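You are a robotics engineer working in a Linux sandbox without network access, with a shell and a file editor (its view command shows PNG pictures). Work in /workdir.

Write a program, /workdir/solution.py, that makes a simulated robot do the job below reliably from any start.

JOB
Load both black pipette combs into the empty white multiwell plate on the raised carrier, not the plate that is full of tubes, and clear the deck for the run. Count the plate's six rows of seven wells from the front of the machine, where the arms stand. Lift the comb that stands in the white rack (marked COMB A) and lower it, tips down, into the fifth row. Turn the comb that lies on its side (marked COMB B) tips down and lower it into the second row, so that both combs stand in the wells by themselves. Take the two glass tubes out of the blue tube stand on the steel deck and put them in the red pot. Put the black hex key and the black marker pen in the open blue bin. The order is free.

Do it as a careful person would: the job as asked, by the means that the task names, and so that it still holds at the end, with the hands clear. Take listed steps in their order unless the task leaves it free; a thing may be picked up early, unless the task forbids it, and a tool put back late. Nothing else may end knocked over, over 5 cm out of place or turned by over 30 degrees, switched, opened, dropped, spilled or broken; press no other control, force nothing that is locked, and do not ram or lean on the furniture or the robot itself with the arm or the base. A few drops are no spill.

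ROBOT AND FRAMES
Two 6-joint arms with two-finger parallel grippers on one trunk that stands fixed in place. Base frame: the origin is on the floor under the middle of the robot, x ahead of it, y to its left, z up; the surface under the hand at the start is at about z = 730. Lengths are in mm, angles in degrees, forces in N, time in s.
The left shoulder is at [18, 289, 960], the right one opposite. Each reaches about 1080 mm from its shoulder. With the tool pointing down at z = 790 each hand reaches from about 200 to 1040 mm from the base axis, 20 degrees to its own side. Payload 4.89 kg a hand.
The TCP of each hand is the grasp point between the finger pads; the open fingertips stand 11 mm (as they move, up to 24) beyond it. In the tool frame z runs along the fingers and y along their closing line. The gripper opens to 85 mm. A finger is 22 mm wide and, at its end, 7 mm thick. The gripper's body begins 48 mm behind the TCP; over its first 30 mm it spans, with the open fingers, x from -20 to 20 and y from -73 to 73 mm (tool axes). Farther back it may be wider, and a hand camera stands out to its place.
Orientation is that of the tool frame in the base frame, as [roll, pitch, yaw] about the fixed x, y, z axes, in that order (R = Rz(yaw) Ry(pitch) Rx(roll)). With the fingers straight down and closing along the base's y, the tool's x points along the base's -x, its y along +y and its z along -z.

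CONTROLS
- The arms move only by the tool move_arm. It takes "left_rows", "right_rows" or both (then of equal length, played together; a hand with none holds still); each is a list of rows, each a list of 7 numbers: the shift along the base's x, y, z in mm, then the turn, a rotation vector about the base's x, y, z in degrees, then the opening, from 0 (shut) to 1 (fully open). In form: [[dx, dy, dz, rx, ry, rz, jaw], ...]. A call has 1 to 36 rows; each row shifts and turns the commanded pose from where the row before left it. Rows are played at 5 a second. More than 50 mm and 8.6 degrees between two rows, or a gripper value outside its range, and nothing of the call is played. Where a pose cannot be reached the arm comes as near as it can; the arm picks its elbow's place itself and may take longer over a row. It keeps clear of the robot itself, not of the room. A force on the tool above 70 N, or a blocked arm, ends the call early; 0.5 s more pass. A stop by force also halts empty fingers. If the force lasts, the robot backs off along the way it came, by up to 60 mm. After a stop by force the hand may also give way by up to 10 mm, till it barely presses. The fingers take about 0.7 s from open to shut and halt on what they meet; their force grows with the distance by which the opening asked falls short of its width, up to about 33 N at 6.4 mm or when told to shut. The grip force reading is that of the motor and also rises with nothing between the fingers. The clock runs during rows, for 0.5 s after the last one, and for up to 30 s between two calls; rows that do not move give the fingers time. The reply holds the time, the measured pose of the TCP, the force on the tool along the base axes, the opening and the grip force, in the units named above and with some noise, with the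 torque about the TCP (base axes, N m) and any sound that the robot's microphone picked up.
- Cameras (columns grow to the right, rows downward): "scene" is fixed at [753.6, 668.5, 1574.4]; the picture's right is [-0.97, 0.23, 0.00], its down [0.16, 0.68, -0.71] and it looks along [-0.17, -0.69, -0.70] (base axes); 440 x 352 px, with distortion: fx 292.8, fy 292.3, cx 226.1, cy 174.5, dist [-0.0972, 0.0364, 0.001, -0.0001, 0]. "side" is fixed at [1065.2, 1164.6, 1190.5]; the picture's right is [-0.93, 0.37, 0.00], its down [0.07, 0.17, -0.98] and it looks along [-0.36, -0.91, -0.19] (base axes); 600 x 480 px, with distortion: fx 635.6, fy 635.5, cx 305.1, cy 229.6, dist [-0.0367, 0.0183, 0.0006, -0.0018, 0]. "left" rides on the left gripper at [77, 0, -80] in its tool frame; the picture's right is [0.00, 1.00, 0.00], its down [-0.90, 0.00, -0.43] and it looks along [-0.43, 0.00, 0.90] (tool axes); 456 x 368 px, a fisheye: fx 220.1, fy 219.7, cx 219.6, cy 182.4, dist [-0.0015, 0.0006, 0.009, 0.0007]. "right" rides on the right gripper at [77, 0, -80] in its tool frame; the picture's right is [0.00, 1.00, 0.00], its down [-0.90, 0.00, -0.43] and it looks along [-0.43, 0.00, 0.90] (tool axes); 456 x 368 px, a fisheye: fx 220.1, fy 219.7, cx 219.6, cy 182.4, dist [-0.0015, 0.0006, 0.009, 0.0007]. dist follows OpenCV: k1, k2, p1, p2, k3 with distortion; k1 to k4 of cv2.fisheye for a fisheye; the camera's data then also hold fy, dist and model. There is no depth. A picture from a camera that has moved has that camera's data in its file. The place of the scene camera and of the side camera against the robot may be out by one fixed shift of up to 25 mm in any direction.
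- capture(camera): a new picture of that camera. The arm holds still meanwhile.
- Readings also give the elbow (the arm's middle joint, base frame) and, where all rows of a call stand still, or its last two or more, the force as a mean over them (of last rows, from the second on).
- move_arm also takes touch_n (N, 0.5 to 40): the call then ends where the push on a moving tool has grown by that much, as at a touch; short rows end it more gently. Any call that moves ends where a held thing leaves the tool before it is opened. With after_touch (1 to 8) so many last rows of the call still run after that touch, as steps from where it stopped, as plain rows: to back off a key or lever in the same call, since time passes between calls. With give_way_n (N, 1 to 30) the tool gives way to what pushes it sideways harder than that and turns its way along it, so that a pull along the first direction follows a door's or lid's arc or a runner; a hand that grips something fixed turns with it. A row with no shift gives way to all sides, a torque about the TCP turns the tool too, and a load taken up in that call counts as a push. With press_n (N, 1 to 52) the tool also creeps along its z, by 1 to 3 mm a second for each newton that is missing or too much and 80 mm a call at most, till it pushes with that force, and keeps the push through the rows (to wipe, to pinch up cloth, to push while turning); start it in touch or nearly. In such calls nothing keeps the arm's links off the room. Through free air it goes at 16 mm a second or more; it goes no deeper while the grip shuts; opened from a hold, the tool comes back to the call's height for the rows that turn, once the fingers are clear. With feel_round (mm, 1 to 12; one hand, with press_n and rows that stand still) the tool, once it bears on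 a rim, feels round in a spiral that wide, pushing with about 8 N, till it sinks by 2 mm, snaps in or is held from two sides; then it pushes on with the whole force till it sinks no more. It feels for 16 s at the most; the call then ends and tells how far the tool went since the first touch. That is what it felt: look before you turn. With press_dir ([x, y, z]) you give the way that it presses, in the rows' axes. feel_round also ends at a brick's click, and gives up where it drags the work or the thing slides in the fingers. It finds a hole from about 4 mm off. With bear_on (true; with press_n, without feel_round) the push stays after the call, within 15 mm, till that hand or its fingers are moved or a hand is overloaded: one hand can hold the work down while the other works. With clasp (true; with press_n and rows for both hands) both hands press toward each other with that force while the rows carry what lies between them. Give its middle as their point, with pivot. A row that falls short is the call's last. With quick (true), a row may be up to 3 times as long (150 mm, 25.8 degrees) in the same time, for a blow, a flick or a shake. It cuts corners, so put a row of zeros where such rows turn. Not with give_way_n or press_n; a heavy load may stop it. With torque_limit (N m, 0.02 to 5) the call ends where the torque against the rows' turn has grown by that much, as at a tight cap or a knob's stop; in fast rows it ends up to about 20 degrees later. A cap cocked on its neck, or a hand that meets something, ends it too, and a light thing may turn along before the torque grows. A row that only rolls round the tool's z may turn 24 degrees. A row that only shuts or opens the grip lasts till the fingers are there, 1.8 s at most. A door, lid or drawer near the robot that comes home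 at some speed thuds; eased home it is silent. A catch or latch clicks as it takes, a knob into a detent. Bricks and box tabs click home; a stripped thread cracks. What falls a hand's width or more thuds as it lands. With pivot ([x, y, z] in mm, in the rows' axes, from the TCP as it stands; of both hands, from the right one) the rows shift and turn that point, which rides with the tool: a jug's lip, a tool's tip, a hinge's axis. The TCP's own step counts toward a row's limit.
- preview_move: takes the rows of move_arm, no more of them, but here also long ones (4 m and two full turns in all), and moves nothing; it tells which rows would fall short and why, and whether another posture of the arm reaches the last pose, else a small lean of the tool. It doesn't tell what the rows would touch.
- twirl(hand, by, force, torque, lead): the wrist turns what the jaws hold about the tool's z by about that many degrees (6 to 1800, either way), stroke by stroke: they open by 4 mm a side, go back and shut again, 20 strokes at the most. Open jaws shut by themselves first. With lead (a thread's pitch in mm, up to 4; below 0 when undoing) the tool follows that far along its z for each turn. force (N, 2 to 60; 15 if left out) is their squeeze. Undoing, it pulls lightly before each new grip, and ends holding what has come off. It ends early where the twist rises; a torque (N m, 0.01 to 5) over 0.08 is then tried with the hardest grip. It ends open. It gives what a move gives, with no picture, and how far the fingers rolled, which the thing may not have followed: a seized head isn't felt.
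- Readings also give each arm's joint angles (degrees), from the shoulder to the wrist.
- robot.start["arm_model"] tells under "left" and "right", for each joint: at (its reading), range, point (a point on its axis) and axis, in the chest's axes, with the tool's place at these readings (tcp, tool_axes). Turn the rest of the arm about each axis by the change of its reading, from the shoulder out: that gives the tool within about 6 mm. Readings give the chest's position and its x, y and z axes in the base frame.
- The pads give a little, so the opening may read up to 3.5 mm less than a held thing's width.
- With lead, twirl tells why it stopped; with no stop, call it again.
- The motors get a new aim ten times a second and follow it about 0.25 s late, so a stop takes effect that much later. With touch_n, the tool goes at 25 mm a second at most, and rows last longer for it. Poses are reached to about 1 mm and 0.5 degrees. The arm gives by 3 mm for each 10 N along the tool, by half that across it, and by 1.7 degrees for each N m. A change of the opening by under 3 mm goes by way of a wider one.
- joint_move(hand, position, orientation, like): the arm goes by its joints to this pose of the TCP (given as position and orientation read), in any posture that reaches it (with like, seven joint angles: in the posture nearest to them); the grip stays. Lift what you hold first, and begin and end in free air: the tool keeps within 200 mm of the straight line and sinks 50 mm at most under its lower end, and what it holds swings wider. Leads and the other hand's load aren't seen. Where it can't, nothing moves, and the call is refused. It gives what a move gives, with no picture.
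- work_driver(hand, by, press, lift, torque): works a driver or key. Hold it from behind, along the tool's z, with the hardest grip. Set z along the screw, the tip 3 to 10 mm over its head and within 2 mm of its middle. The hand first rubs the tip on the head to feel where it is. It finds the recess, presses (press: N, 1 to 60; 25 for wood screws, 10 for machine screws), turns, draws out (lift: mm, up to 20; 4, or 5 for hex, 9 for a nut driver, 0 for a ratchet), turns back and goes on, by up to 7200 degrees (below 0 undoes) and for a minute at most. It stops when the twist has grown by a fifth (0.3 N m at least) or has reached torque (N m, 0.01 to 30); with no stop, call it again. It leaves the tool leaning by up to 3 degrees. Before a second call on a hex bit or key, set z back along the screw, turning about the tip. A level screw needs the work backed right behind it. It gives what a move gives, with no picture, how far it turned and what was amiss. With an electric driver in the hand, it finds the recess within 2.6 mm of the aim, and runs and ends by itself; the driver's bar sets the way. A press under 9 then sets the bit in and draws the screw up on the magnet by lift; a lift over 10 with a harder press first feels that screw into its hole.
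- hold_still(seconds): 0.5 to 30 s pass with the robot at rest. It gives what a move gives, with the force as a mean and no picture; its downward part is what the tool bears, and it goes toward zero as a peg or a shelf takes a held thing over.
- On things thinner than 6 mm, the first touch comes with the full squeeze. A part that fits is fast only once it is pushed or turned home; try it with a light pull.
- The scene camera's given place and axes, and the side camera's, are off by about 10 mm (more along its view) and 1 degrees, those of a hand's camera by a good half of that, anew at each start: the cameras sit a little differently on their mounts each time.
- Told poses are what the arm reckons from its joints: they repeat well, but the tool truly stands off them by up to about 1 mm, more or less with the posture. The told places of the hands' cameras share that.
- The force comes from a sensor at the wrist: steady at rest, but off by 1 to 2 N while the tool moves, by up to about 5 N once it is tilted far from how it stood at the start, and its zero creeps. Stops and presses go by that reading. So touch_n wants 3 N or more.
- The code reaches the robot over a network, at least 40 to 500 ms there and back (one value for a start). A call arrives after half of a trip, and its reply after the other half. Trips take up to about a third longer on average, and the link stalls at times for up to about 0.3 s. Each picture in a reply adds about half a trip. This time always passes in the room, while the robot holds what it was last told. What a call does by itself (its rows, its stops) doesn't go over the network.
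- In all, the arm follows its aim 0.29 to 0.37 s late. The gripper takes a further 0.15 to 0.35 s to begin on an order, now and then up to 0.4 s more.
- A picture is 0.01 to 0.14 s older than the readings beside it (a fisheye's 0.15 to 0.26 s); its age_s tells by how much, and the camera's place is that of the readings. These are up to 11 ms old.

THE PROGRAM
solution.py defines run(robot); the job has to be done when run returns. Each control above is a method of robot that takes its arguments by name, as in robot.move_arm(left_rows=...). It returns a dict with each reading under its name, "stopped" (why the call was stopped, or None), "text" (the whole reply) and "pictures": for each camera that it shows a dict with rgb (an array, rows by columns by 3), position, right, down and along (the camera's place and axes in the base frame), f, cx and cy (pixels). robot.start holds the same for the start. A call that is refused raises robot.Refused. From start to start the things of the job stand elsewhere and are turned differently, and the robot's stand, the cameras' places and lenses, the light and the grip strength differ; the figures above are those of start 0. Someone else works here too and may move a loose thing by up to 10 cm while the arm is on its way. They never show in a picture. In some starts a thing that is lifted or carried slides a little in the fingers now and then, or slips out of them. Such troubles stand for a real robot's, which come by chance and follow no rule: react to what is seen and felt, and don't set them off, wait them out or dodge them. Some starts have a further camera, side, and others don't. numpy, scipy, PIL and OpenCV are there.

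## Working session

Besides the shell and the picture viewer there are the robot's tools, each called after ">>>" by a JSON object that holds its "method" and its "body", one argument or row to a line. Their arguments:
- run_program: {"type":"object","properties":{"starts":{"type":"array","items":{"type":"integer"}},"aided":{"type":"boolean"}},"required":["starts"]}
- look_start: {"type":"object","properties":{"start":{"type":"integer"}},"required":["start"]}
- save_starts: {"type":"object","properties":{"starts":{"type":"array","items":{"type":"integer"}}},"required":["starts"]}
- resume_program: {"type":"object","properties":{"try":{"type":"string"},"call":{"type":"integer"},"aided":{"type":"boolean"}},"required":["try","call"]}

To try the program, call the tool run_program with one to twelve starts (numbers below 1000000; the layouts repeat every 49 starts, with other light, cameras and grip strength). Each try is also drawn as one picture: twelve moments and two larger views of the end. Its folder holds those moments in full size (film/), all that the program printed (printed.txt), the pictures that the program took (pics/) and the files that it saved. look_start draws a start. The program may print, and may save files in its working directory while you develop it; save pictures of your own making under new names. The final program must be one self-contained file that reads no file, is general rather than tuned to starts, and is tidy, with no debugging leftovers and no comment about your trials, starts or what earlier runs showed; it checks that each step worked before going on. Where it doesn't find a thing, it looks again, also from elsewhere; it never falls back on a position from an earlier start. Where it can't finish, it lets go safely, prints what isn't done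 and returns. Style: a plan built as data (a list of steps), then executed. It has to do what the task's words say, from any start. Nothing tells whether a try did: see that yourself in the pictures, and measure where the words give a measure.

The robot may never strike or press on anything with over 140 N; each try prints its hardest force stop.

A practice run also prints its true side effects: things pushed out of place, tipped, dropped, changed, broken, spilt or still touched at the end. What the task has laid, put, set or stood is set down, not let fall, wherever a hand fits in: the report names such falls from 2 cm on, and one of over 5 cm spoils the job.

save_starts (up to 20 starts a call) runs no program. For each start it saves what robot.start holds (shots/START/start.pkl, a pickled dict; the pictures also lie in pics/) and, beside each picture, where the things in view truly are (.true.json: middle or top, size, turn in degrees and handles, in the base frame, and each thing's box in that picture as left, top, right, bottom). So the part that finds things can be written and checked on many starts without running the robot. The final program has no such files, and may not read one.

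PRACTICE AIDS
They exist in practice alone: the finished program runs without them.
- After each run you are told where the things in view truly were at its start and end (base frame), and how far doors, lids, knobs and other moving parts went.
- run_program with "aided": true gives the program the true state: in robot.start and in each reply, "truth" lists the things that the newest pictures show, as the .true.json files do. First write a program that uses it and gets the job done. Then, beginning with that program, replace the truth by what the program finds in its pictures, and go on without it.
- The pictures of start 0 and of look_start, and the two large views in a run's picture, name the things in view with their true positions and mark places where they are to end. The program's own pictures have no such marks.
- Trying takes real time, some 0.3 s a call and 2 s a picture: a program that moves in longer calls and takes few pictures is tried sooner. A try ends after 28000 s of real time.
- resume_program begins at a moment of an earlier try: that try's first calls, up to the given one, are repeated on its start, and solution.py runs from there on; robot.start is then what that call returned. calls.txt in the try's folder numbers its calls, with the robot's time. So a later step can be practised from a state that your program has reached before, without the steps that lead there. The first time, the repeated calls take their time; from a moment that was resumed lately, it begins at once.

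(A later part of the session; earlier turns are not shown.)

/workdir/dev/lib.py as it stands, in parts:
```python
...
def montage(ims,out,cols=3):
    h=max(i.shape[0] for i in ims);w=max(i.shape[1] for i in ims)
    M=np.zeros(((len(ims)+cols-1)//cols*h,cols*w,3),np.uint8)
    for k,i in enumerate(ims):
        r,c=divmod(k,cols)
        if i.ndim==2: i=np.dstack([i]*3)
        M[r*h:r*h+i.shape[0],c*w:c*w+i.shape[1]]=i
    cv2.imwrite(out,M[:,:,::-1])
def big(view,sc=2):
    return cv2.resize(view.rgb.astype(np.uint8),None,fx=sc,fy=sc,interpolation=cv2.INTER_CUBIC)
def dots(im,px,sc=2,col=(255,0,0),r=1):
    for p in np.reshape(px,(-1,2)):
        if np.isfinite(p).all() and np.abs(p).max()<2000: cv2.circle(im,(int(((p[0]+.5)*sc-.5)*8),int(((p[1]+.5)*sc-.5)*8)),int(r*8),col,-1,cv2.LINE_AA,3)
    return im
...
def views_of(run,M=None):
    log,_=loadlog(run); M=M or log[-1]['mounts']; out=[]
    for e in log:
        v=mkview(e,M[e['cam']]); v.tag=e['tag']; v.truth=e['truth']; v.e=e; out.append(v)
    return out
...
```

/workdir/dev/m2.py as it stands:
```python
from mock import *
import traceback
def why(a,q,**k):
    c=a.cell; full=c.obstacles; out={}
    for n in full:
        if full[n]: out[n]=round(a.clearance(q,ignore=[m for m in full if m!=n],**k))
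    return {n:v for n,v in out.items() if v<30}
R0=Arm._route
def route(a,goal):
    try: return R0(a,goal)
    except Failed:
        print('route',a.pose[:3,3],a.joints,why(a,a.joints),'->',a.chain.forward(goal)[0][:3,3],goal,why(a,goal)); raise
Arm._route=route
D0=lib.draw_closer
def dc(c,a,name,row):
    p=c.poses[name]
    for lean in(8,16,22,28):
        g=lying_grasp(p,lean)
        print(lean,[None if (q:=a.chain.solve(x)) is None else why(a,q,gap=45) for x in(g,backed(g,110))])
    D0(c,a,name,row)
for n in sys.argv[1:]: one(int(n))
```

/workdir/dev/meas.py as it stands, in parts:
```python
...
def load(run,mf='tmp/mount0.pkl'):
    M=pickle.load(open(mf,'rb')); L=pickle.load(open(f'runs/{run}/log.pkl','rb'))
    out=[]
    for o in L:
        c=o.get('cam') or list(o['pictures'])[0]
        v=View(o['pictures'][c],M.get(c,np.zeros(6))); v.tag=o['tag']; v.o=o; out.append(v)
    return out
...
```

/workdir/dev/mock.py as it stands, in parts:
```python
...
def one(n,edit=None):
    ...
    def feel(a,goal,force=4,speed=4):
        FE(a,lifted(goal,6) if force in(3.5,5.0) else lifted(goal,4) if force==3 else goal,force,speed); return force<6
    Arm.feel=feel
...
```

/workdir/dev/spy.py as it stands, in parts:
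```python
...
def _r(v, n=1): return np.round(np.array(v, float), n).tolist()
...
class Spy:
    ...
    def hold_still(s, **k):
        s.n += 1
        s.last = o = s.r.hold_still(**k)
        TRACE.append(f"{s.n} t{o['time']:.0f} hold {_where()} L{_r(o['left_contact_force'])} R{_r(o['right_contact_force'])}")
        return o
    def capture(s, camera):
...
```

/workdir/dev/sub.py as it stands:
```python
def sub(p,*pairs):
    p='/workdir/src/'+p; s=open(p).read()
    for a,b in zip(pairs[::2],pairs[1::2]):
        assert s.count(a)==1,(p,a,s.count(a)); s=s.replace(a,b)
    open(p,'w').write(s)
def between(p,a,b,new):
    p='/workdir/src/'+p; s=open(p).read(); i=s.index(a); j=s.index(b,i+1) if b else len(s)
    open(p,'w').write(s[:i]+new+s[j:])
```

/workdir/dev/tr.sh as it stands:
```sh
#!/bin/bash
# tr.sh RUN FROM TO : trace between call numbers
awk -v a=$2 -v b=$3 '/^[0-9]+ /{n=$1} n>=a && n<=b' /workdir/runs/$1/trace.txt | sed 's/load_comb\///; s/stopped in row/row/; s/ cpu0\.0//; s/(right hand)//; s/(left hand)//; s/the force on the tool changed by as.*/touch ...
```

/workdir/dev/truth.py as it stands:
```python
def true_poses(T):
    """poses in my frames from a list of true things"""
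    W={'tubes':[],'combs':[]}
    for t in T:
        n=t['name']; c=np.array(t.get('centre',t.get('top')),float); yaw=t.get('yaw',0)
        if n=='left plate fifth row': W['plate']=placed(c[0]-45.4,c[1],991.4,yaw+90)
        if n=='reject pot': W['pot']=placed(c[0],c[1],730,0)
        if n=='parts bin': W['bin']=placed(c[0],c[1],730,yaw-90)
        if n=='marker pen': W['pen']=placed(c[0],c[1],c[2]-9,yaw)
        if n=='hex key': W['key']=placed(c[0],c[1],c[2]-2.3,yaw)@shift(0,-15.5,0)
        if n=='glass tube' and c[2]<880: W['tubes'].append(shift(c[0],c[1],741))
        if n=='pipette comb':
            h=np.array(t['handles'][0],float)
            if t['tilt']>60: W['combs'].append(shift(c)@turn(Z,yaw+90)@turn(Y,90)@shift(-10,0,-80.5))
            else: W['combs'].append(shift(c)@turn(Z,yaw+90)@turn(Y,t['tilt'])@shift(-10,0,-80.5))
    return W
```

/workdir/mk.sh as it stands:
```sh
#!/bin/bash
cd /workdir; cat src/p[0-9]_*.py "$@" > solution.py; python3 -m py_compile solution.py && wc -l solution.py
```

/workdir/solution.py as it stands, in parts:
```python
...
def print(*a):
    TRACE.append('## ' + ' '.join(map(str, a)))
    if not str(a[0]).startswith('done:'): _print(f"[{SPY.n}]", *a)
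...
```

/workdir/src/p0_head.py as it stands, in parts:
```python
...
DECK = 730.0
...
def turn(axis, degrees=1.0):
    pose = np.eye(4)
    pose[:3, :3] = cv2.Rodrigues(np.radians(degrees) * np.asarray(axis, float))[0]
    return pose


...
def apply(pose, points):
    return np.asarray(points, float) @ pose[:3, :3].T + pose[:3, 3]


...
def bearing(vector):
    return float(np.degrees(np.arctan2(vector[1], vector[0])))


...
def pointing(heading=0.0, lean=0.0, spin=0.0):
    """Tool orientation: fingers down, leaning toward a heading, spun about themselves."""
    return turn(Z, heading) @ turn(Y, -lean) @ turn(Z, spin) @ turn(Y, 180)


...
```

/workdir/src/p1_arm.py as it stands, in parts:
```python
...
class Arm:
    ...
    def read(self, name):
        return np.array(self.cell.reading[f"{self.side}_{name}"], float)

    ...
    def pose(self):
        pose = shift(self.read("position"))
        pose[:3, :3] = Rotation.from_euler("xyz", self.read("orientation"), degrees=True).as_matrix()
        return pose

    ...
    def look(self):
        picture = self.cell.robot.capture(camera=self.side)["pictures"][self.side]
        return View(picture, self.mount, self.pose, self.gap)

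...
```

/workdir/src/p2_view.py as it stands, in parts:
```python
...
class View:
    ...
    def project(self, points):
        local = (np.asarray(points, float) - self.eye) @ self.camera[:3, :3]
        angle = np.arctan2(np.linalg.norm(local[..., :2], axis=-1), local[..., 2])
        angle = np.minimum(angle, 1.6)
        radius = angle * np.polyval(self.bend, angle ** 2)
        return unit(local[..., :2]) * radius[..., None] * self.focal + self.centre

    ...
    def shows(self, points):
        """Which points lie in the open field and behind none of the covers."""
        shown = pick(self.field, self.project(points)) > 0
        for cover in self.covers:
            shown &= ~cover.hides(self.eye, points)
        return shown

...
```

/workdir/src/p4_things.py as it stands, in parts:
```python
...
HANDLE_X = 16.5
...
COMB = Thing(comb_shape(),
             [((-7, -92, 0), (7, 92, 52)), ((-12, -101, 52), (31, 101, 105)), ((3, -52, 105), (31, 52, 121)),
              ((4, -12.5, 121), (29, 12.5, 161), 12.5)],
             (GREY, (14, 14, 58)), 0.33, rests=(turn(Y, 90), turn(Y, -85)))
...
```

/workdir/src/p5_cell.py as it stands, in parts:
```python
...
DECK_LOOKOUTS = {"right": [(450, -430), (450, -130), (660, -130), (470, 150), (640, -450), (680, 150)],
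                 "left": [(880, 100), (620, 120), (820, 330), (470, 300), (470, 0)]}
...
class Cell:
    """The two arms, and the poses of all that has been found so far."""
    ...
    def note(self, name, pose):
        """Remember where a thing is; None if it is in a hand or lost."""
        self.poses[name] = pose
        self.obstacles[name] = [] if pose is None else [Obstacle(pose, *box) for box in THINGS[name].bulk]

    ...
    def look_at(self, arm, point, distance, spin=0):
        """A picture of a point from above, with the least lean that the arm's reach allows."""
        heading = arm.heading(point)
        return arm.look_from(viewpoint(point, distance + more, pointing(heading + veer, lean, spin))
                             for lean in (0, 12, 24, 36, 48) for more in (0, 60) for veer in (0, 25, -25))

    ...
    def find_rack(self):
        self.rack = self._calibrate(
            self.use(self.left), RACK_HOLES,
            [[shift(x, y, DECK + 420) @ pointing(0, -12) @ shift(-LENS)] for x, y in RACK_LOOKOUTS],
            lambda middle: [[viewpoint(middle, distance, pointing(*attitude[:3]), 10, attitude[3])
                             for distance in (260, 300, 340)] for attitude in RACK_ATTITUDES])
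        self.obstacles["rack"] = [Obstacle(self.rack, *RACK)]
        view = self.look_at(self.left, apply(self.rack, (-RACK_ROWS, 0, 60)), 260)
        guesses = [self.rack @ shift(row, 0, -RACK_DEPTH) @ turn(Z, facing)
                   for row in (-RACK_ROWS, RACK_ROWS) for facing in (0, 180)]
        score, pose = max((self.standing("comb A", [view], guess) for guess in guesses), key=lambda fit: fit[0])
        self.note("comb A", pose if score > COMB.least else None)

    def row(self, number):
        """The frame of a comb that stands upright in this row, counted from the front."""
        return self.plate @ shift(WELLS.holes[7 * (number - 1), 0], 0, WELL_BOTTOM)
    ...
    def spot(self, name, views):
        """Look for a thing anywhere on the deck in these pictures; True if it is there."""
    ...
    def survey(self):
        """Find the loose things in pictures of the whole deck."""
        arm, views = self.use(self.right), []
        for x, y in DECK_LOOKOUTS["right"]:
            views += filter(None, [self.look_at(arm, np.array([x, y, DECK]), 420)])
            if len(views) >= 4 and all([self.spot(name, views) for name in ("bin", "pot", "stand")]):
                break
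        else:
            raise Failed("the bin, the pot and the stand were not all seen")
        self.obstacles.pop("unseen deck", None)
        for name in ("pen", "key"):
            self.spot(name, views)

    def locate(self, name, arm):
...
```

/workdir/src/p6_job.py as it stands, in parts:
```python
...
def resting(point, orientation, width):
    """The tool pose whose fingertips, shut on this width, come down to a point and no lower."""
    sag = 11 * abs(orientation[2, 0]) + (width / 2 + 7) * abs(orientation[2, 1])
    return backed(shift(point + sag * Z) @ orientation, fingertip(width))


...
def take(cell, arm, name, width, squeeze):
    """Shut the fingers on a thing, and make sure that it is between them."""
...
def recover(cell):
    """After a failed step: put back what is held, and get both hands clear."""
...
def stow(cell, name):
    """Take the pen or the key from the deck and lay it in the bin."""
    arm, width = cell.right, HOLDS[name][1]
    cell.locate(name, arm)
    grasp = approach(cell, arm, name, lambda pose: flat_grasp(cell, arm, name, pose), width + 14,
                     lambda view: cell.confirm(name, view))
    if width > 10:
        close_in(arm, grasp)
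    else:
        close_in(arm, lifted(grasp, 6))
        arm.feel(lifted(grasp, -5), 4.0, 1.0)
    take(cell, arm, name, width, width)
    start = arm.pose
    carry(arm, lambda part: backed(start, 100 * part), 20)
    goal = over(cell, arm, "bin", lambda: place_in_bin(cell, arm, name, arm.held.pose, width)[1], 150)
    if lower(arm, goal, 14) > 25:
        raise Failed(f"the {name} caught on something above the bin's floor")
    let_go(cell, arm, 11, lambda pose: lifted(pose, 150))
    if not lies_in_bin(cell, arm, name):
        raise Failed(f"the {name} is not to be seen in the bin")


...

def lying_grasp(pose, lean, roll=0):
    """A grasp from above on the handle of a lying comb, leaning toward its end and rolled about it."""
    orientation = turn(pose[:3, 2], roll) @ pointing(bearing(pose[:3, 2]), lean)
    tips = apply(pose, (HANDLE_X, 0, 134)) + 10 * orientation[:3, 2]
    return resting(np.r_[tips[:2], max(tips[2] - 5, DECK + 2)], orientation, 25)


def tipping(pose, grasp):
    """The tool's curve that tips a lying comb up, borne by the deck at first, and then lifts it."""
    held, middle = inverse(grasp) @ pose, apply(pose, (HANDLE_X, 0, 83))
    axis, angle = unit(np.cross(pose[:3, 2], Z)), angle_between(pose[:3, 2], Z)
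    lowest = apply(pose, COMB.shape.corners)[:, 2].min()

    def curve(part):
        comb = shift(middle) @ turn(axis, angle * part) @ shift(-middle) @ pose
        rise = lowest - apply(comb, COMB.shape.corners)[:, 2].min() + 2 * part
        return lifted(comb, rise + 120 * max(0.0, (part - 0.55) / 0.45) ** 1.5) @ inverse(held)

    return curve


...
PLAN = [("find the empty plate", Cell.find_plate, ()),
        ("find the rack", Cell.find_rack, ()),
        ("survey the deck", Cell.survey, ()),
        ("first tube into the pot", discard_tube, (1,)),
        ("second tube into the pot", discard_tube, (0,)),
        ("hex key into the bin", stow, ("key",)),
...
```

```bash
cd /workdir && dev/tr.sh 012_start5 86 100;  dev/tr.sh 012_start5 100 147 | grep "spot\|note\|##" | head -30; dev/tr.sh 012_start5 163 186
```

```text
86 t237 r stow/locate/look_at/travel n19 -> [556.3 -25.6 882.6] F[1.2 -0.7 -0.2] T[0.13 0.16 -0.01] gap33.3 g0.0
87 PIC31 right stow/locate/look_at
        score 0.73
      note: key [532.8 -50.2 730.0] yaw-31.5  ERR[-0.1 0.0 0.5] tyaw-32.0 tilt0/0.0
88 t242 r stow/approach/travel n14 -> [545.1 -57.9 854.7] F[0.9 0.5 0.3] T[-0.06 0.12 0.0] gap19.2 g0.1
89 PIC32 right stow/approach
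        score 0.63
      note: key [533.4 -49.8 730.0] yaw-31.1  ERR[0.4 0.5 0.5] tyaw-32.0 tilt0/0.0
90 t244 r stow/close_in/line n5 -> [545.1 -57.7 808.2] F[0.9 -0.3 0.5] T[0.04 0.12 0.0] gap19.2 g0.0
91 t246 r stow/close_in/feel n10 -> [544.7 -56.3 760.8] F[0.9 0.4 0.2] T[-0.07 0.13 -0.01] gap19.2 g0.1
92 t249 r stow/feel n12 -> [545.6 -56.6 754.0] F[1.1 -0.6 0.4] T[0.09 0.15 0.0] gap19.2 g0.0 STOP row 10 : touch
93 t251 r stow/take/grip n3 -> [545.7 -56.6 754.2] F[1.0 0.2 0.6] T[0.03 0.14 -0.01] gap6.4 g40.1
      note: key None
94 t253 r stow/carry n8 -> [546.3 -56.6 854.0] F[0.5 -0.5 -0.6] T[0.08 0.07 -0.02] gap6.4 g40.6
95 t257 r stow/over/travel n13 -> [500.2 115.2 939.8] F[1.0 -0.5 0.4] T[0.11 0.15 -0.02] gap0.0 g30.9 STOP row 11 : the held thing left the tool; the comm heard=thud
## hex key into the bin: it slipped out of the fingers
96 t262 r stow/locate/look_at/travel n22 -> [436.0 -430.2 1018.9] F[1.0 -0.2 -0.1] T[0.05 0.14 -0.02] gap0.0 g30.4
97 PIC33 right stow/locate/look_at
      spot: key 0.44 cpu2.3
      note: key [337.1 -210.7 735.0] yaw88.8 z[0.0 0.0 -1.0] ERR[-411.4 -49.1 0.5] tyaw159.0 tilt180/180.0
98 t268 r stow/locate/look_at/travel n11 -> [367.5 -199.8 883.4] F[1.1 0.0 0.3] T[0.01 0.16 -0.01] gap0.0 g31.0
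99 PIC34 right stow/locate/look_at
        score 0.37
      spot: key 0.37 cpu1.1
100 t273 r stow/locate/look_at/travel n13 -> [354.9 -230.7 1037.8] F[1.1 -0.4 -0.1] T[0.07 0.16 -0.02] gap0.0 g30.7
      spot: key 0.33 cpu1.9
      note: key None
      spot: key 0.33 cpu2.2
      spot: key 0.39 cpu2.4
      spot: key 0.53 cpu2.0
      note: key [417.2 -111.7 735.0] yaw-127.3 z[0.0 0.0 -1.0] ERR[-359.1 59.7 0.5] tyaw159.0 tilt180/180.0
      spot: key 0.36 cpu1.3
      spot: key 0.32 cpu2.1
      note: key None
      spot: key 0.33 cpu2.2
      spot: key 0.45 cpu3.1
      note: key [917.7 1.3 735.0] yaw7.6 z[0.0 -0.0 -1.0] ERR[155.7 147.9 0.5] tyaw159.0 tilt180/180.0
      spot: key 0.38 cpu1.6
      note: key None
      spot: key 0.52 cpu2.1
      note: key [737.5 -166.8 730.0] yaw157.6  ERR[-32.4 -19.1 0.5] tyaw159.0 tilt180/0.0
      spot: key 0.36 cpu1.0
      spot: key 0.49 cpu1.9
      note: key [421.0 -107.5 730.0] yaw57.2  ERR[-356.0 62.9 0.5] tyaw159.0 tilt180/0.0
      spot: key 0.36 cpu1.2
## hex key into the bin: the key is no longer there
      spot: key 0.32 cpu1.4
      spot: key 0.33 cpu2.1
      note: key None
      spot: key 0.36 cpu1.9
      spot: key 0.60 cpu2.4
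      note: key [619.8 -361.2 735.0] yaw92.3 z[-0.0 0.0 -1.0] ERR[-128.7 -198.6 0.5] tyaw159.0 tilt180/180.0
      note: key [620.2 -361.1 735.0] yaw90.3 z[0.0 0.0 -1.0] ERR[-128.3 -199.1 0.5] tyaw159.0 tilt180/180.0
## hex key into the bin: no room for the hand at the key
163 t494 r stow/let_go/line n10 -> [456.9 181.6 910.0] F[0.8 -1.0 -0.9] T[0.15 0.12 -0.03] gap28.5 g0.1
164 t496 r stow/lies_in_bin/look_at/travel n8 -> [460.4 184.3 946.0] F[1.1 -0.6 -1.0] T[0.1 0.15 0.0] gap28.5 g0.1
165 PIC56 right stow/lies_in_bin/look_at
        score 0.55
      note: bin [457.6 181.2 730.0] yaw-149.8  ERR[0.6 0.2 0.5] tyaw-60.0 tilt0/0.0
      spot: pen 0.74 cpu0.5
      note: pen [455.6 179.2 735.0] yaw29.9  ERR[-0.4 0.2 1.0] tyaw30.0 tilt0/0.0
## done: marker pen into the bin
166 t500 r take_standing/approach/travel n11 -> [609.5 304.0 957.4] F[1.9 0.6 -2.0] T[0.0 0.09 0.02] gap55.0 g0.2
167 PIC57 right take_standing/approach
        score 0.59
      standing: comb A 0.59 [633.0 338.8 736.2] yaw-0.1 z[0.082 0.003 0.997] ERR[-0.4 -0.9 0.6] tyaw-90.0 tilt5/4.7 dyaw-0.1 H[-1.1 -0.8 0.3] cpu0.4
      note: comb A [633.0 338.8 736.2] yaw-0.1 z[0.082 0.003 0.997] ERR[-0.4 -0.9 0.6] tyaw-90.0 tilt5/4.7 dyaw-0.1 H[-1.1 -0.8 0.3]
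168 t502 r take_standing/close_in/line n5 -> [635.7 322.1 919.6] F[1.5 1.4 -1.3] T[-0.12 0.11 -0.05] gap55.0 g0.0
169 t505 r take_standing/close_in/feel n10 -> [661.7 339.1 881.6] F[1.0 0.8 -1.6] T[-0.05 0.05 -0.02] gap55.0 g0.2
170 t507 r take_standing/take/grip n3 -> [661.6 339.5 880.7] F[1.3 2.9 -1.6] T[0.07 -0.02 -0.03] gap25.0 g42.0
      note: comb A None
171 t510 r take_standing/carry n13 -> [670.8 338.6 984.6] F[1.9 1.6 -2.0] T[-0.08 0.07 -0.04] gap0.0 g24.9 STOP row 12 : the held thing left the tool; the comm
## comb A into the fifth row: it slipped out of the fingers
172 t519 r take_lying/locate/use/park/travel n36 -> [471.1 -602.0 1201.5] F[1.2 -0.4 -0.3] T[0.06 0.18 0.01] gap0.0 g25.1
173 t521 r take_lying/locate/use/park/travel n9 -> [318.8 -600.0 1179.4] F[1.3 -0.9 -1.8] T[0.15 0.2 0.0] gap0.0 g25.1
174 t529 l take_lying/locate/look_at/travel n33 -> [866.2 105.6 1018.8] F[0.1 -1.1 0.9] T[0.14 0.03 -0.01] gap85.1 g0.1
175 PIC58 left take_lying/locate/look_at
      spot: comb A 0.58 cpu11.2
      note: comb A [834.2 79.6 761.0] yaw-88.1 z[0.991 0.136 -0.0] ERR[-1.1 -0.5 0.0] tyaw-82.0 tilt90/90.0 dyaw-0.2 H[-1.1 -0.4 -0.5]
176 t543 l take_lying/locate/look_at/travel n6 -> [879.6 104.6 953.7] F[0.6 -0.8 0.6] T[0.11 0.1 0.0] gap85.1 g0.0
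177 PIC59 left take_lying/locate/look_at
        score 0.56
      note: comb A [834.3 79.7 761.0] yaw-59.8 z[0.99 0.138 0.0] ERR[-1.0 -0.2 0.0] tyaw-82.0 tilt90/90.0 dyaw-0.0 H[-1.0 0.0 -0.5]
## comb A into the fifth row: no room for the hand over the plate
178 t546 l take_lying/locate/look_at/travel n5 -> [880.6 103.9 953.8] F[-0.3 -0.3 0.5] T[0.04 -0.02 -0.01] gap85.1 g0.1
179 PIC60 left take_lying/locate/look_at
        score 0.56
      note: comb A [834.4 79.4 761.0] yaw-64.4 z[0.991 0.137 0.0] ERR[-0.8 -0.5 0.0] tyaw-82.0 tilt90/90.0 dyaw-0.1 H[-0.9 -0.3 -0.5]
## comb A into the fifth row: no room for the hand over the plate
180 t550 l take_lying/locate/look_at/travel n6 -> [866.3 105.1 1019.0] F[0.6 -0.3 -0.2] T[0.06 0.09 -0.01] gap85.1 g0.1
181 PIC61 left take_lying/locate/look_at
      spot: comb A 0.13 cpu8.5
182 t562 l take_lying/locate/look_at/travel n14 -> [606.4 127.5 1018.3] F[0.2 -0.3 0.2] T[0.05 0.04 -0.01] gap85.1 g0.1
183 PIC62 left take_lying/locate/look_at
      spot: comb A 0.18 cpu12.8
184 t579 l take_lying/locate/look_at/travel n12 -> [804.5 331.2 1019.0] F[0.3 -1.0 0.4] T[0.13 0.06 -0.01] gap85.1 g0.0
185 PIC63 left take_lying/locate/look_at
      spot: comb A 0.22 cpu9.1
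186 t592 l take_lying/locate/look_at/travel n14 -> [456.0 304.4 1018.3] F[0.5 -0.5 0.3] T[0.08 0.08 -0.01] gap85.1 g0.0
```

```bash
cd /workdir && ls -la --time-style=full-iso runs/012_start0 runs/012_start5 solution.py | cut -c30-; ls runs/012_start5/film; tail -5 runs/012_start5/printed.txt; python3 - <<'EOF'
import pickle
d=pickle.load(open('runs/012_start5/log.pkl','rb'))['log']
for i in(33,58,62,63):
    print(i,[(t['name'],t.get('centre'),t['yaw'],t.get('tilt'),t.get('handles')) for t in d[i]['truth'] if t['name'] in('hex key','pipette comb')])
EOF
grep -n "STOP" runs/012_start5/trace.txt | grep -v "changed by" | cut -c100-; grep -n "^95 \|^171 " runs/012_start5/calls.txt | cut -c1-400
```

```text
1 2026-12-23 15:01:12.879701986 +0000 solution.py



 4096 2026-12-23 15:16:26.280807827 +0000 .
 4096 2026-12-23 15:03:45.980775759 +0000 ..
 3394 1970-01-01 00:00:00.000000000 +0000 calls.txt
 4096 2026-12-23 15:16:26.208807824 +0000 film
67087 1970-01-01 00:00:00.000000000 +0000 film.png
77229 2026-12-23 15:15:46.460806147 +0000 log.pkl
 4096 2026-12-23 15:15:26.194632844 +0000 pics
  256 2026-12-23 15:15:46.440806146 +0000 printed.txt
80581 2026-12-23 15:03:45.206475169 +0000 solution.py
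25593 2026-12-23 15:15:46.464311382 +0000 trace.txt



 4096 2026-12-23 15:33:41.524851492 +0000 .
 4096 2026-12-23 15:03:45.980775759 +0000 ..
 5102 1970-01-01 00:00:00.000000000 +0000 calls.txt
 4096 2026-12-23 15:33:41.496851490 +0000 film
19024 1970-01-01 00:00:00.000000000 +0000 film.png
32828 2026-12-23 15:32:45.876849144 +0000 log.pkl
12288 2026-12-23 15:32:19.449660130 +0000 pics
  666 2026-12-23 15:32:45.853714656 +0000 printed.txt
80581 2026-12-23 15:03:45.985273716 +0000 solution.py
33437 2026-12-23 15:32:45.880924935 +0000 trace.txt
00_0s.png
01_34s.png
02_80s.png
03_108s.png
04_167s.png
05_237s.png
06_301s.png
07_437s.png
08_546s.png
09_689s.png
10_986s.png
11_1054s.png
[179] comb A into the fifth row: no room for the hand over the plate
[203] comb B into the second row: the comb B is nowhere to be seen
[228] comb B into the second row: the comb B is nowhere to be seen
[253] comb B into the second row: the comb B is nowhere to be seen
[254] not done: hex key into the bin; comb A into the fifth row; comb B into the second row
33 [('pipette comb', [650.0, 340.0, 815.0], -90.0, 5, [[662.0, 340.0, 874.0]]), ('pipette comb', [915.0, 91.0, 751.0], -82.0, 90, [[974.0, 99.0, 745.0]]), ('hex key', [764.0, -162.0, 732.0], 159.0, 180, [[767.0, -179.0, 732.0]])]
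58 [('pipette comb', [668.0, 340.0, 812.0], -90.0, 29, [[702.0, 340.0, 861.0]]), ('pipette comb', [915.0, 91.0, 751.0], -82.0, 90, [[974.0, 99.0, 745.0]]), ('hex key', [764.0, -162.0, 732.0], 159.0, 180, [[767.0, -179.0, 732.0]])]
62 [('pipette comb', [668.0, 340.0, 812.0], -90.0, 29, [[702.0, 340.0, 861.0]]), ('pipette comb', [915.0, 91.0, 751.0], -82.0, 90, [[974.0, 99.0, 745.0]]), ('hex key', [764.0, -162.0, 732.0], 159.0, 180, [[767.0, -179.0, 732.0]])]
63 [('pipette comb', [668.0, 340.0, 812.0], -90.0, 29, [[702.0, 340.0, 861.0]]), ('pipette comb', [915.0, 91.0, 751.0], -82.0, 90, [[974.0, 99.0, 745.0]]), ('hex key', [764.0, -162.0, 732.0], 159.0, 180, [[767.0, -179.0, 732.0]])]
gap0.0 g30.9 STOP stopped in row 11 (right hand): the held thing left the tool; the comm heard=thud
, 0.07, -0.04] gap0.0 g24.9 STOP stopped in row 12 (right hand): the held thing left the tool; the comm
95:95 256.8 s move_arm
171:171 510.1 s move_arm
```

```bash
cd /workdir && cat > dev/e5.py <<'EOF'
from lib import *
V=views_of('012_start5'); W=views_of('012_start0')
k=[i for i,v in enumerate(V) if 33<=i<56 and v.shows(np.array([[764,-162,732.]]))[0]]; print(k,[V[i].eye.round() for i in k])
ims=[dots(big(V[i],1),V[i].project([764,-162,732])+[0,22],1,r=2) for i in k[:3]]
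montage(ims+[big(V[63],1),big(V[62],1),big(W[46],1)],'tmp/b.png')
EOF
python3 dev/e5.py
```

```text
[33, 35, 36, 37, 38, 39, 40, 41, 43, 44, 45, 46, 48, 49, 51, 52, 54, 55] [array([ 352., -429., 1109.]), array([ 364., -314., 1129.]), array([ 371., -189., 1110.]), array([ 409.,   62., 1087.]), array([ 571., -174., 1109.]), array([ 357., -148.,  974.]), array([ 428., -202., 1129.]), array([ 414.,   69., 1110.]), array([ 826., -170., 1165.]), array([ 799.,  131., 1087.]), array([ 549., -246.,  974.]), array([ 712., -296., 1187.]), array([ 362., -143.,  973.]), array([ 431., -201., 1130.]), array([ 408.,   63., 1087.]), array([ 555., -369., 1031.]), array([ 350., -185.,  946.]), array([ 385.,  137., 1002.])]
```

View /workdir/tmp/b.png

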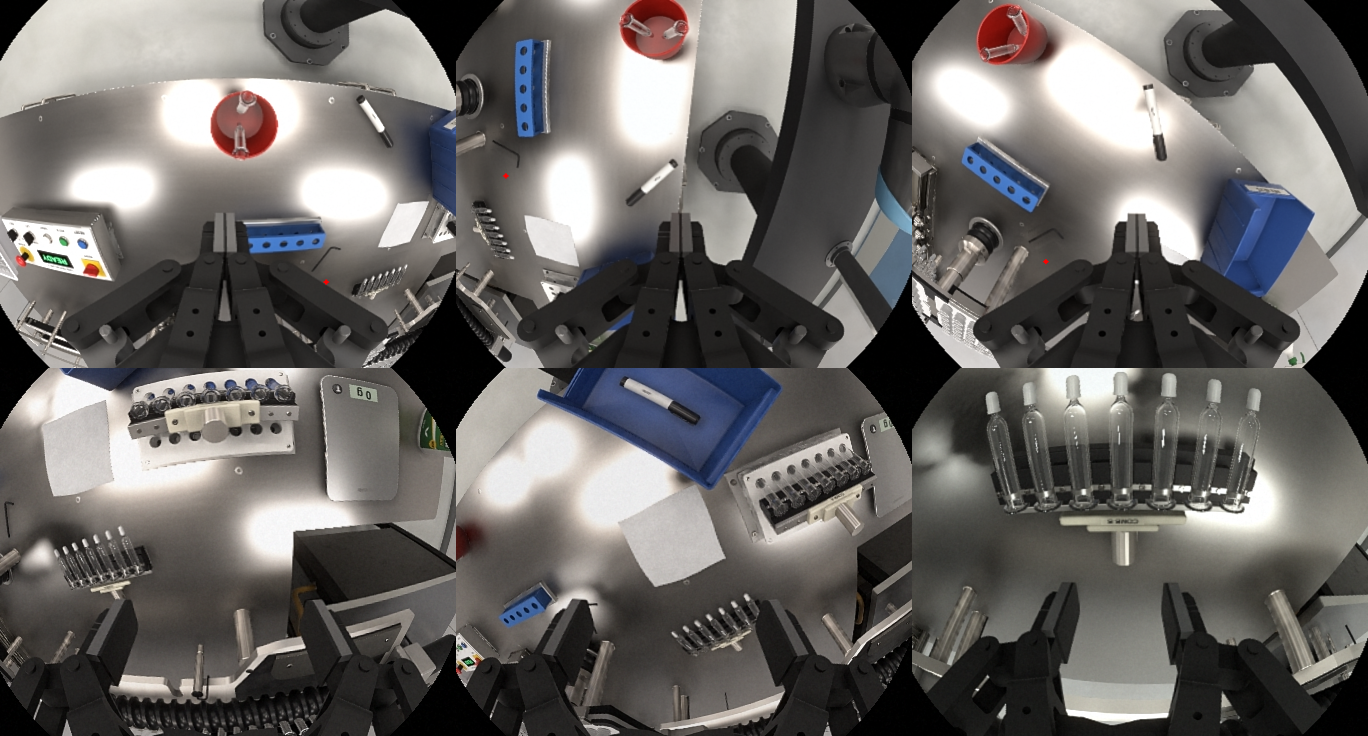

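```bash
cd /workdir && python3 - <<'EOF'
exec(open('dev/sub.py').read())
between('p6_job.py','def lying_grasp(','def tipping(','''def lying_grasp(pose, lean, roll=0):
    """A grasp from above on the handle of a lying comb, leaning toward its end and rolled about it."""
    orientation = turn(pose[:3, 2], roll) @ pointing(bearing(pose[:3, 2]), lean)
    tips = apply(pose, (HANDLE_X, 0, 136 + 0.27 * abs(lean))) + 10 * orientation[:3, 2]
    return resting(np.r_[tips[:2], max(tips[2] - 5, DECK + 2)], orientation, 25)


''')
sub('p6_job.py','take(cell, arm, name, width, width)','take(cell, arm, name, width, 4.0)')
sub('p5_cell.py','''        for name in ("pen", "key"):
            self.spot(name, views)
''','''        for name in ("pen", "key"):
            self.spot(name, views)
''','''        self.note("comb A", pose if score > COMB.least else None)
''','''        self.note("comb A", pose if score > COMB.least else None)
        view = self.look_at(self.left, np.array([*DECK_LOOKOUTS["left"][0], DECK]), 380)
        self.spot("comb B", [view])
''')
EOF
cat > dev/skip.py <<'EOF'

def _plain_run(robot):
    cell = Cell(robot)
    for title, action, arguments in PLAN:
        for _ in range(2):
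            try:
                action(cell, *arguments); print(f"done: {title}"); break
            except Slipped as trouble:
                arm = min((cell.left, cell.right), key=lambda a: a.gap - a.opening if a.opening < 25 else 99)
                print(title, 'SLIP', _r(arm.pose[:3, 3], 0), robot.last['stopped'], robot.last.get('heard'))
                robot.hold_still(seconds=1.5); arm.look()
                o = robot.r.capture(camera='scene')
                key = 'comb' if 'comb' in title else 'tube' if 'tube' in title else 'key' if 'key' in title else 'pen'
                print([(t['centre'], t['yaw'], t['tilt']) for t in o['truth'] + (SPY.truth or []) if key in t['name'] and not (key == 'tube' and t['centre'][2] > 940)])
                recover(cell); break
            except (Failed, robot.Refused) as trouble:
                print(f"{title}: {trouble}"); recover(cell)
_run = _plain_run
EOF
./mk.sh dev/spy.py dev/skip.py; python3 dev/m2.py 0 3 5
```

```text
1680 solution.py
0 [ 881. -183.] 387s 122c 49p cpu36  key:10,16 >6 pen:0,19 >3 A:40,49 >77 B:16,56 >83 [816. 116.]38 B:16,95 >18 [ 845. -183.]-15 ['comb A into the fifth row: comb A is not seen standing in row 5', 'comb A into the fifth row: no room for the hand at comb A', 'comb B into the second row: comb B is not seen standing in row 2', 'comb B into the second row: no room for the hand at comb B']
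3 [ 881. -233.] 402s 125c 49p cpu32  key:0,7 >8 pen:0,107 >5 A:40,42 >77 B:22,67 >102 [891. 166.]53 B:19,41 >19 [ 845. -183.]-25 ['comb A into the fifth row: comb A is not seen standing in row 5', 'comb A into the fifth row: no room for the hand at comb A', 'comb B into the second row: comb B is not seen standing in row 2', 'comb B into the second row: no room for the hand at comb B']
5 [ 881. -183.] 389s 122c 49p cpu34  key:0,56 >8 pen:0,116 >5 A:40,16 >77 B:16,56 >83 [816. 116.]38 B:16,95 >18 [ 845. -183.]-15 ['comb A into the fifth row: comb A is not seen standing in row 5', 'comb A into the fifth row: no room for the hand at comb A', 'comb B into the second row: comb B is not seen standing in row 2', 'comb B into the second row: no room for the hand at comb B']
```

```bash
cd /workdir && sed -i 's/lifted(goal,6) if force in(3.5,5.0) else lifted(goal,4) if force==3 else goal,force,speed); return force<6/lifted(goal,6) if force==3.5 else lifted(goal,8) if force==6 else lifted(goal,5) if force==4 else goal,force,speed); return force<7/' dev/mock.py
```

```text
(no output)
```

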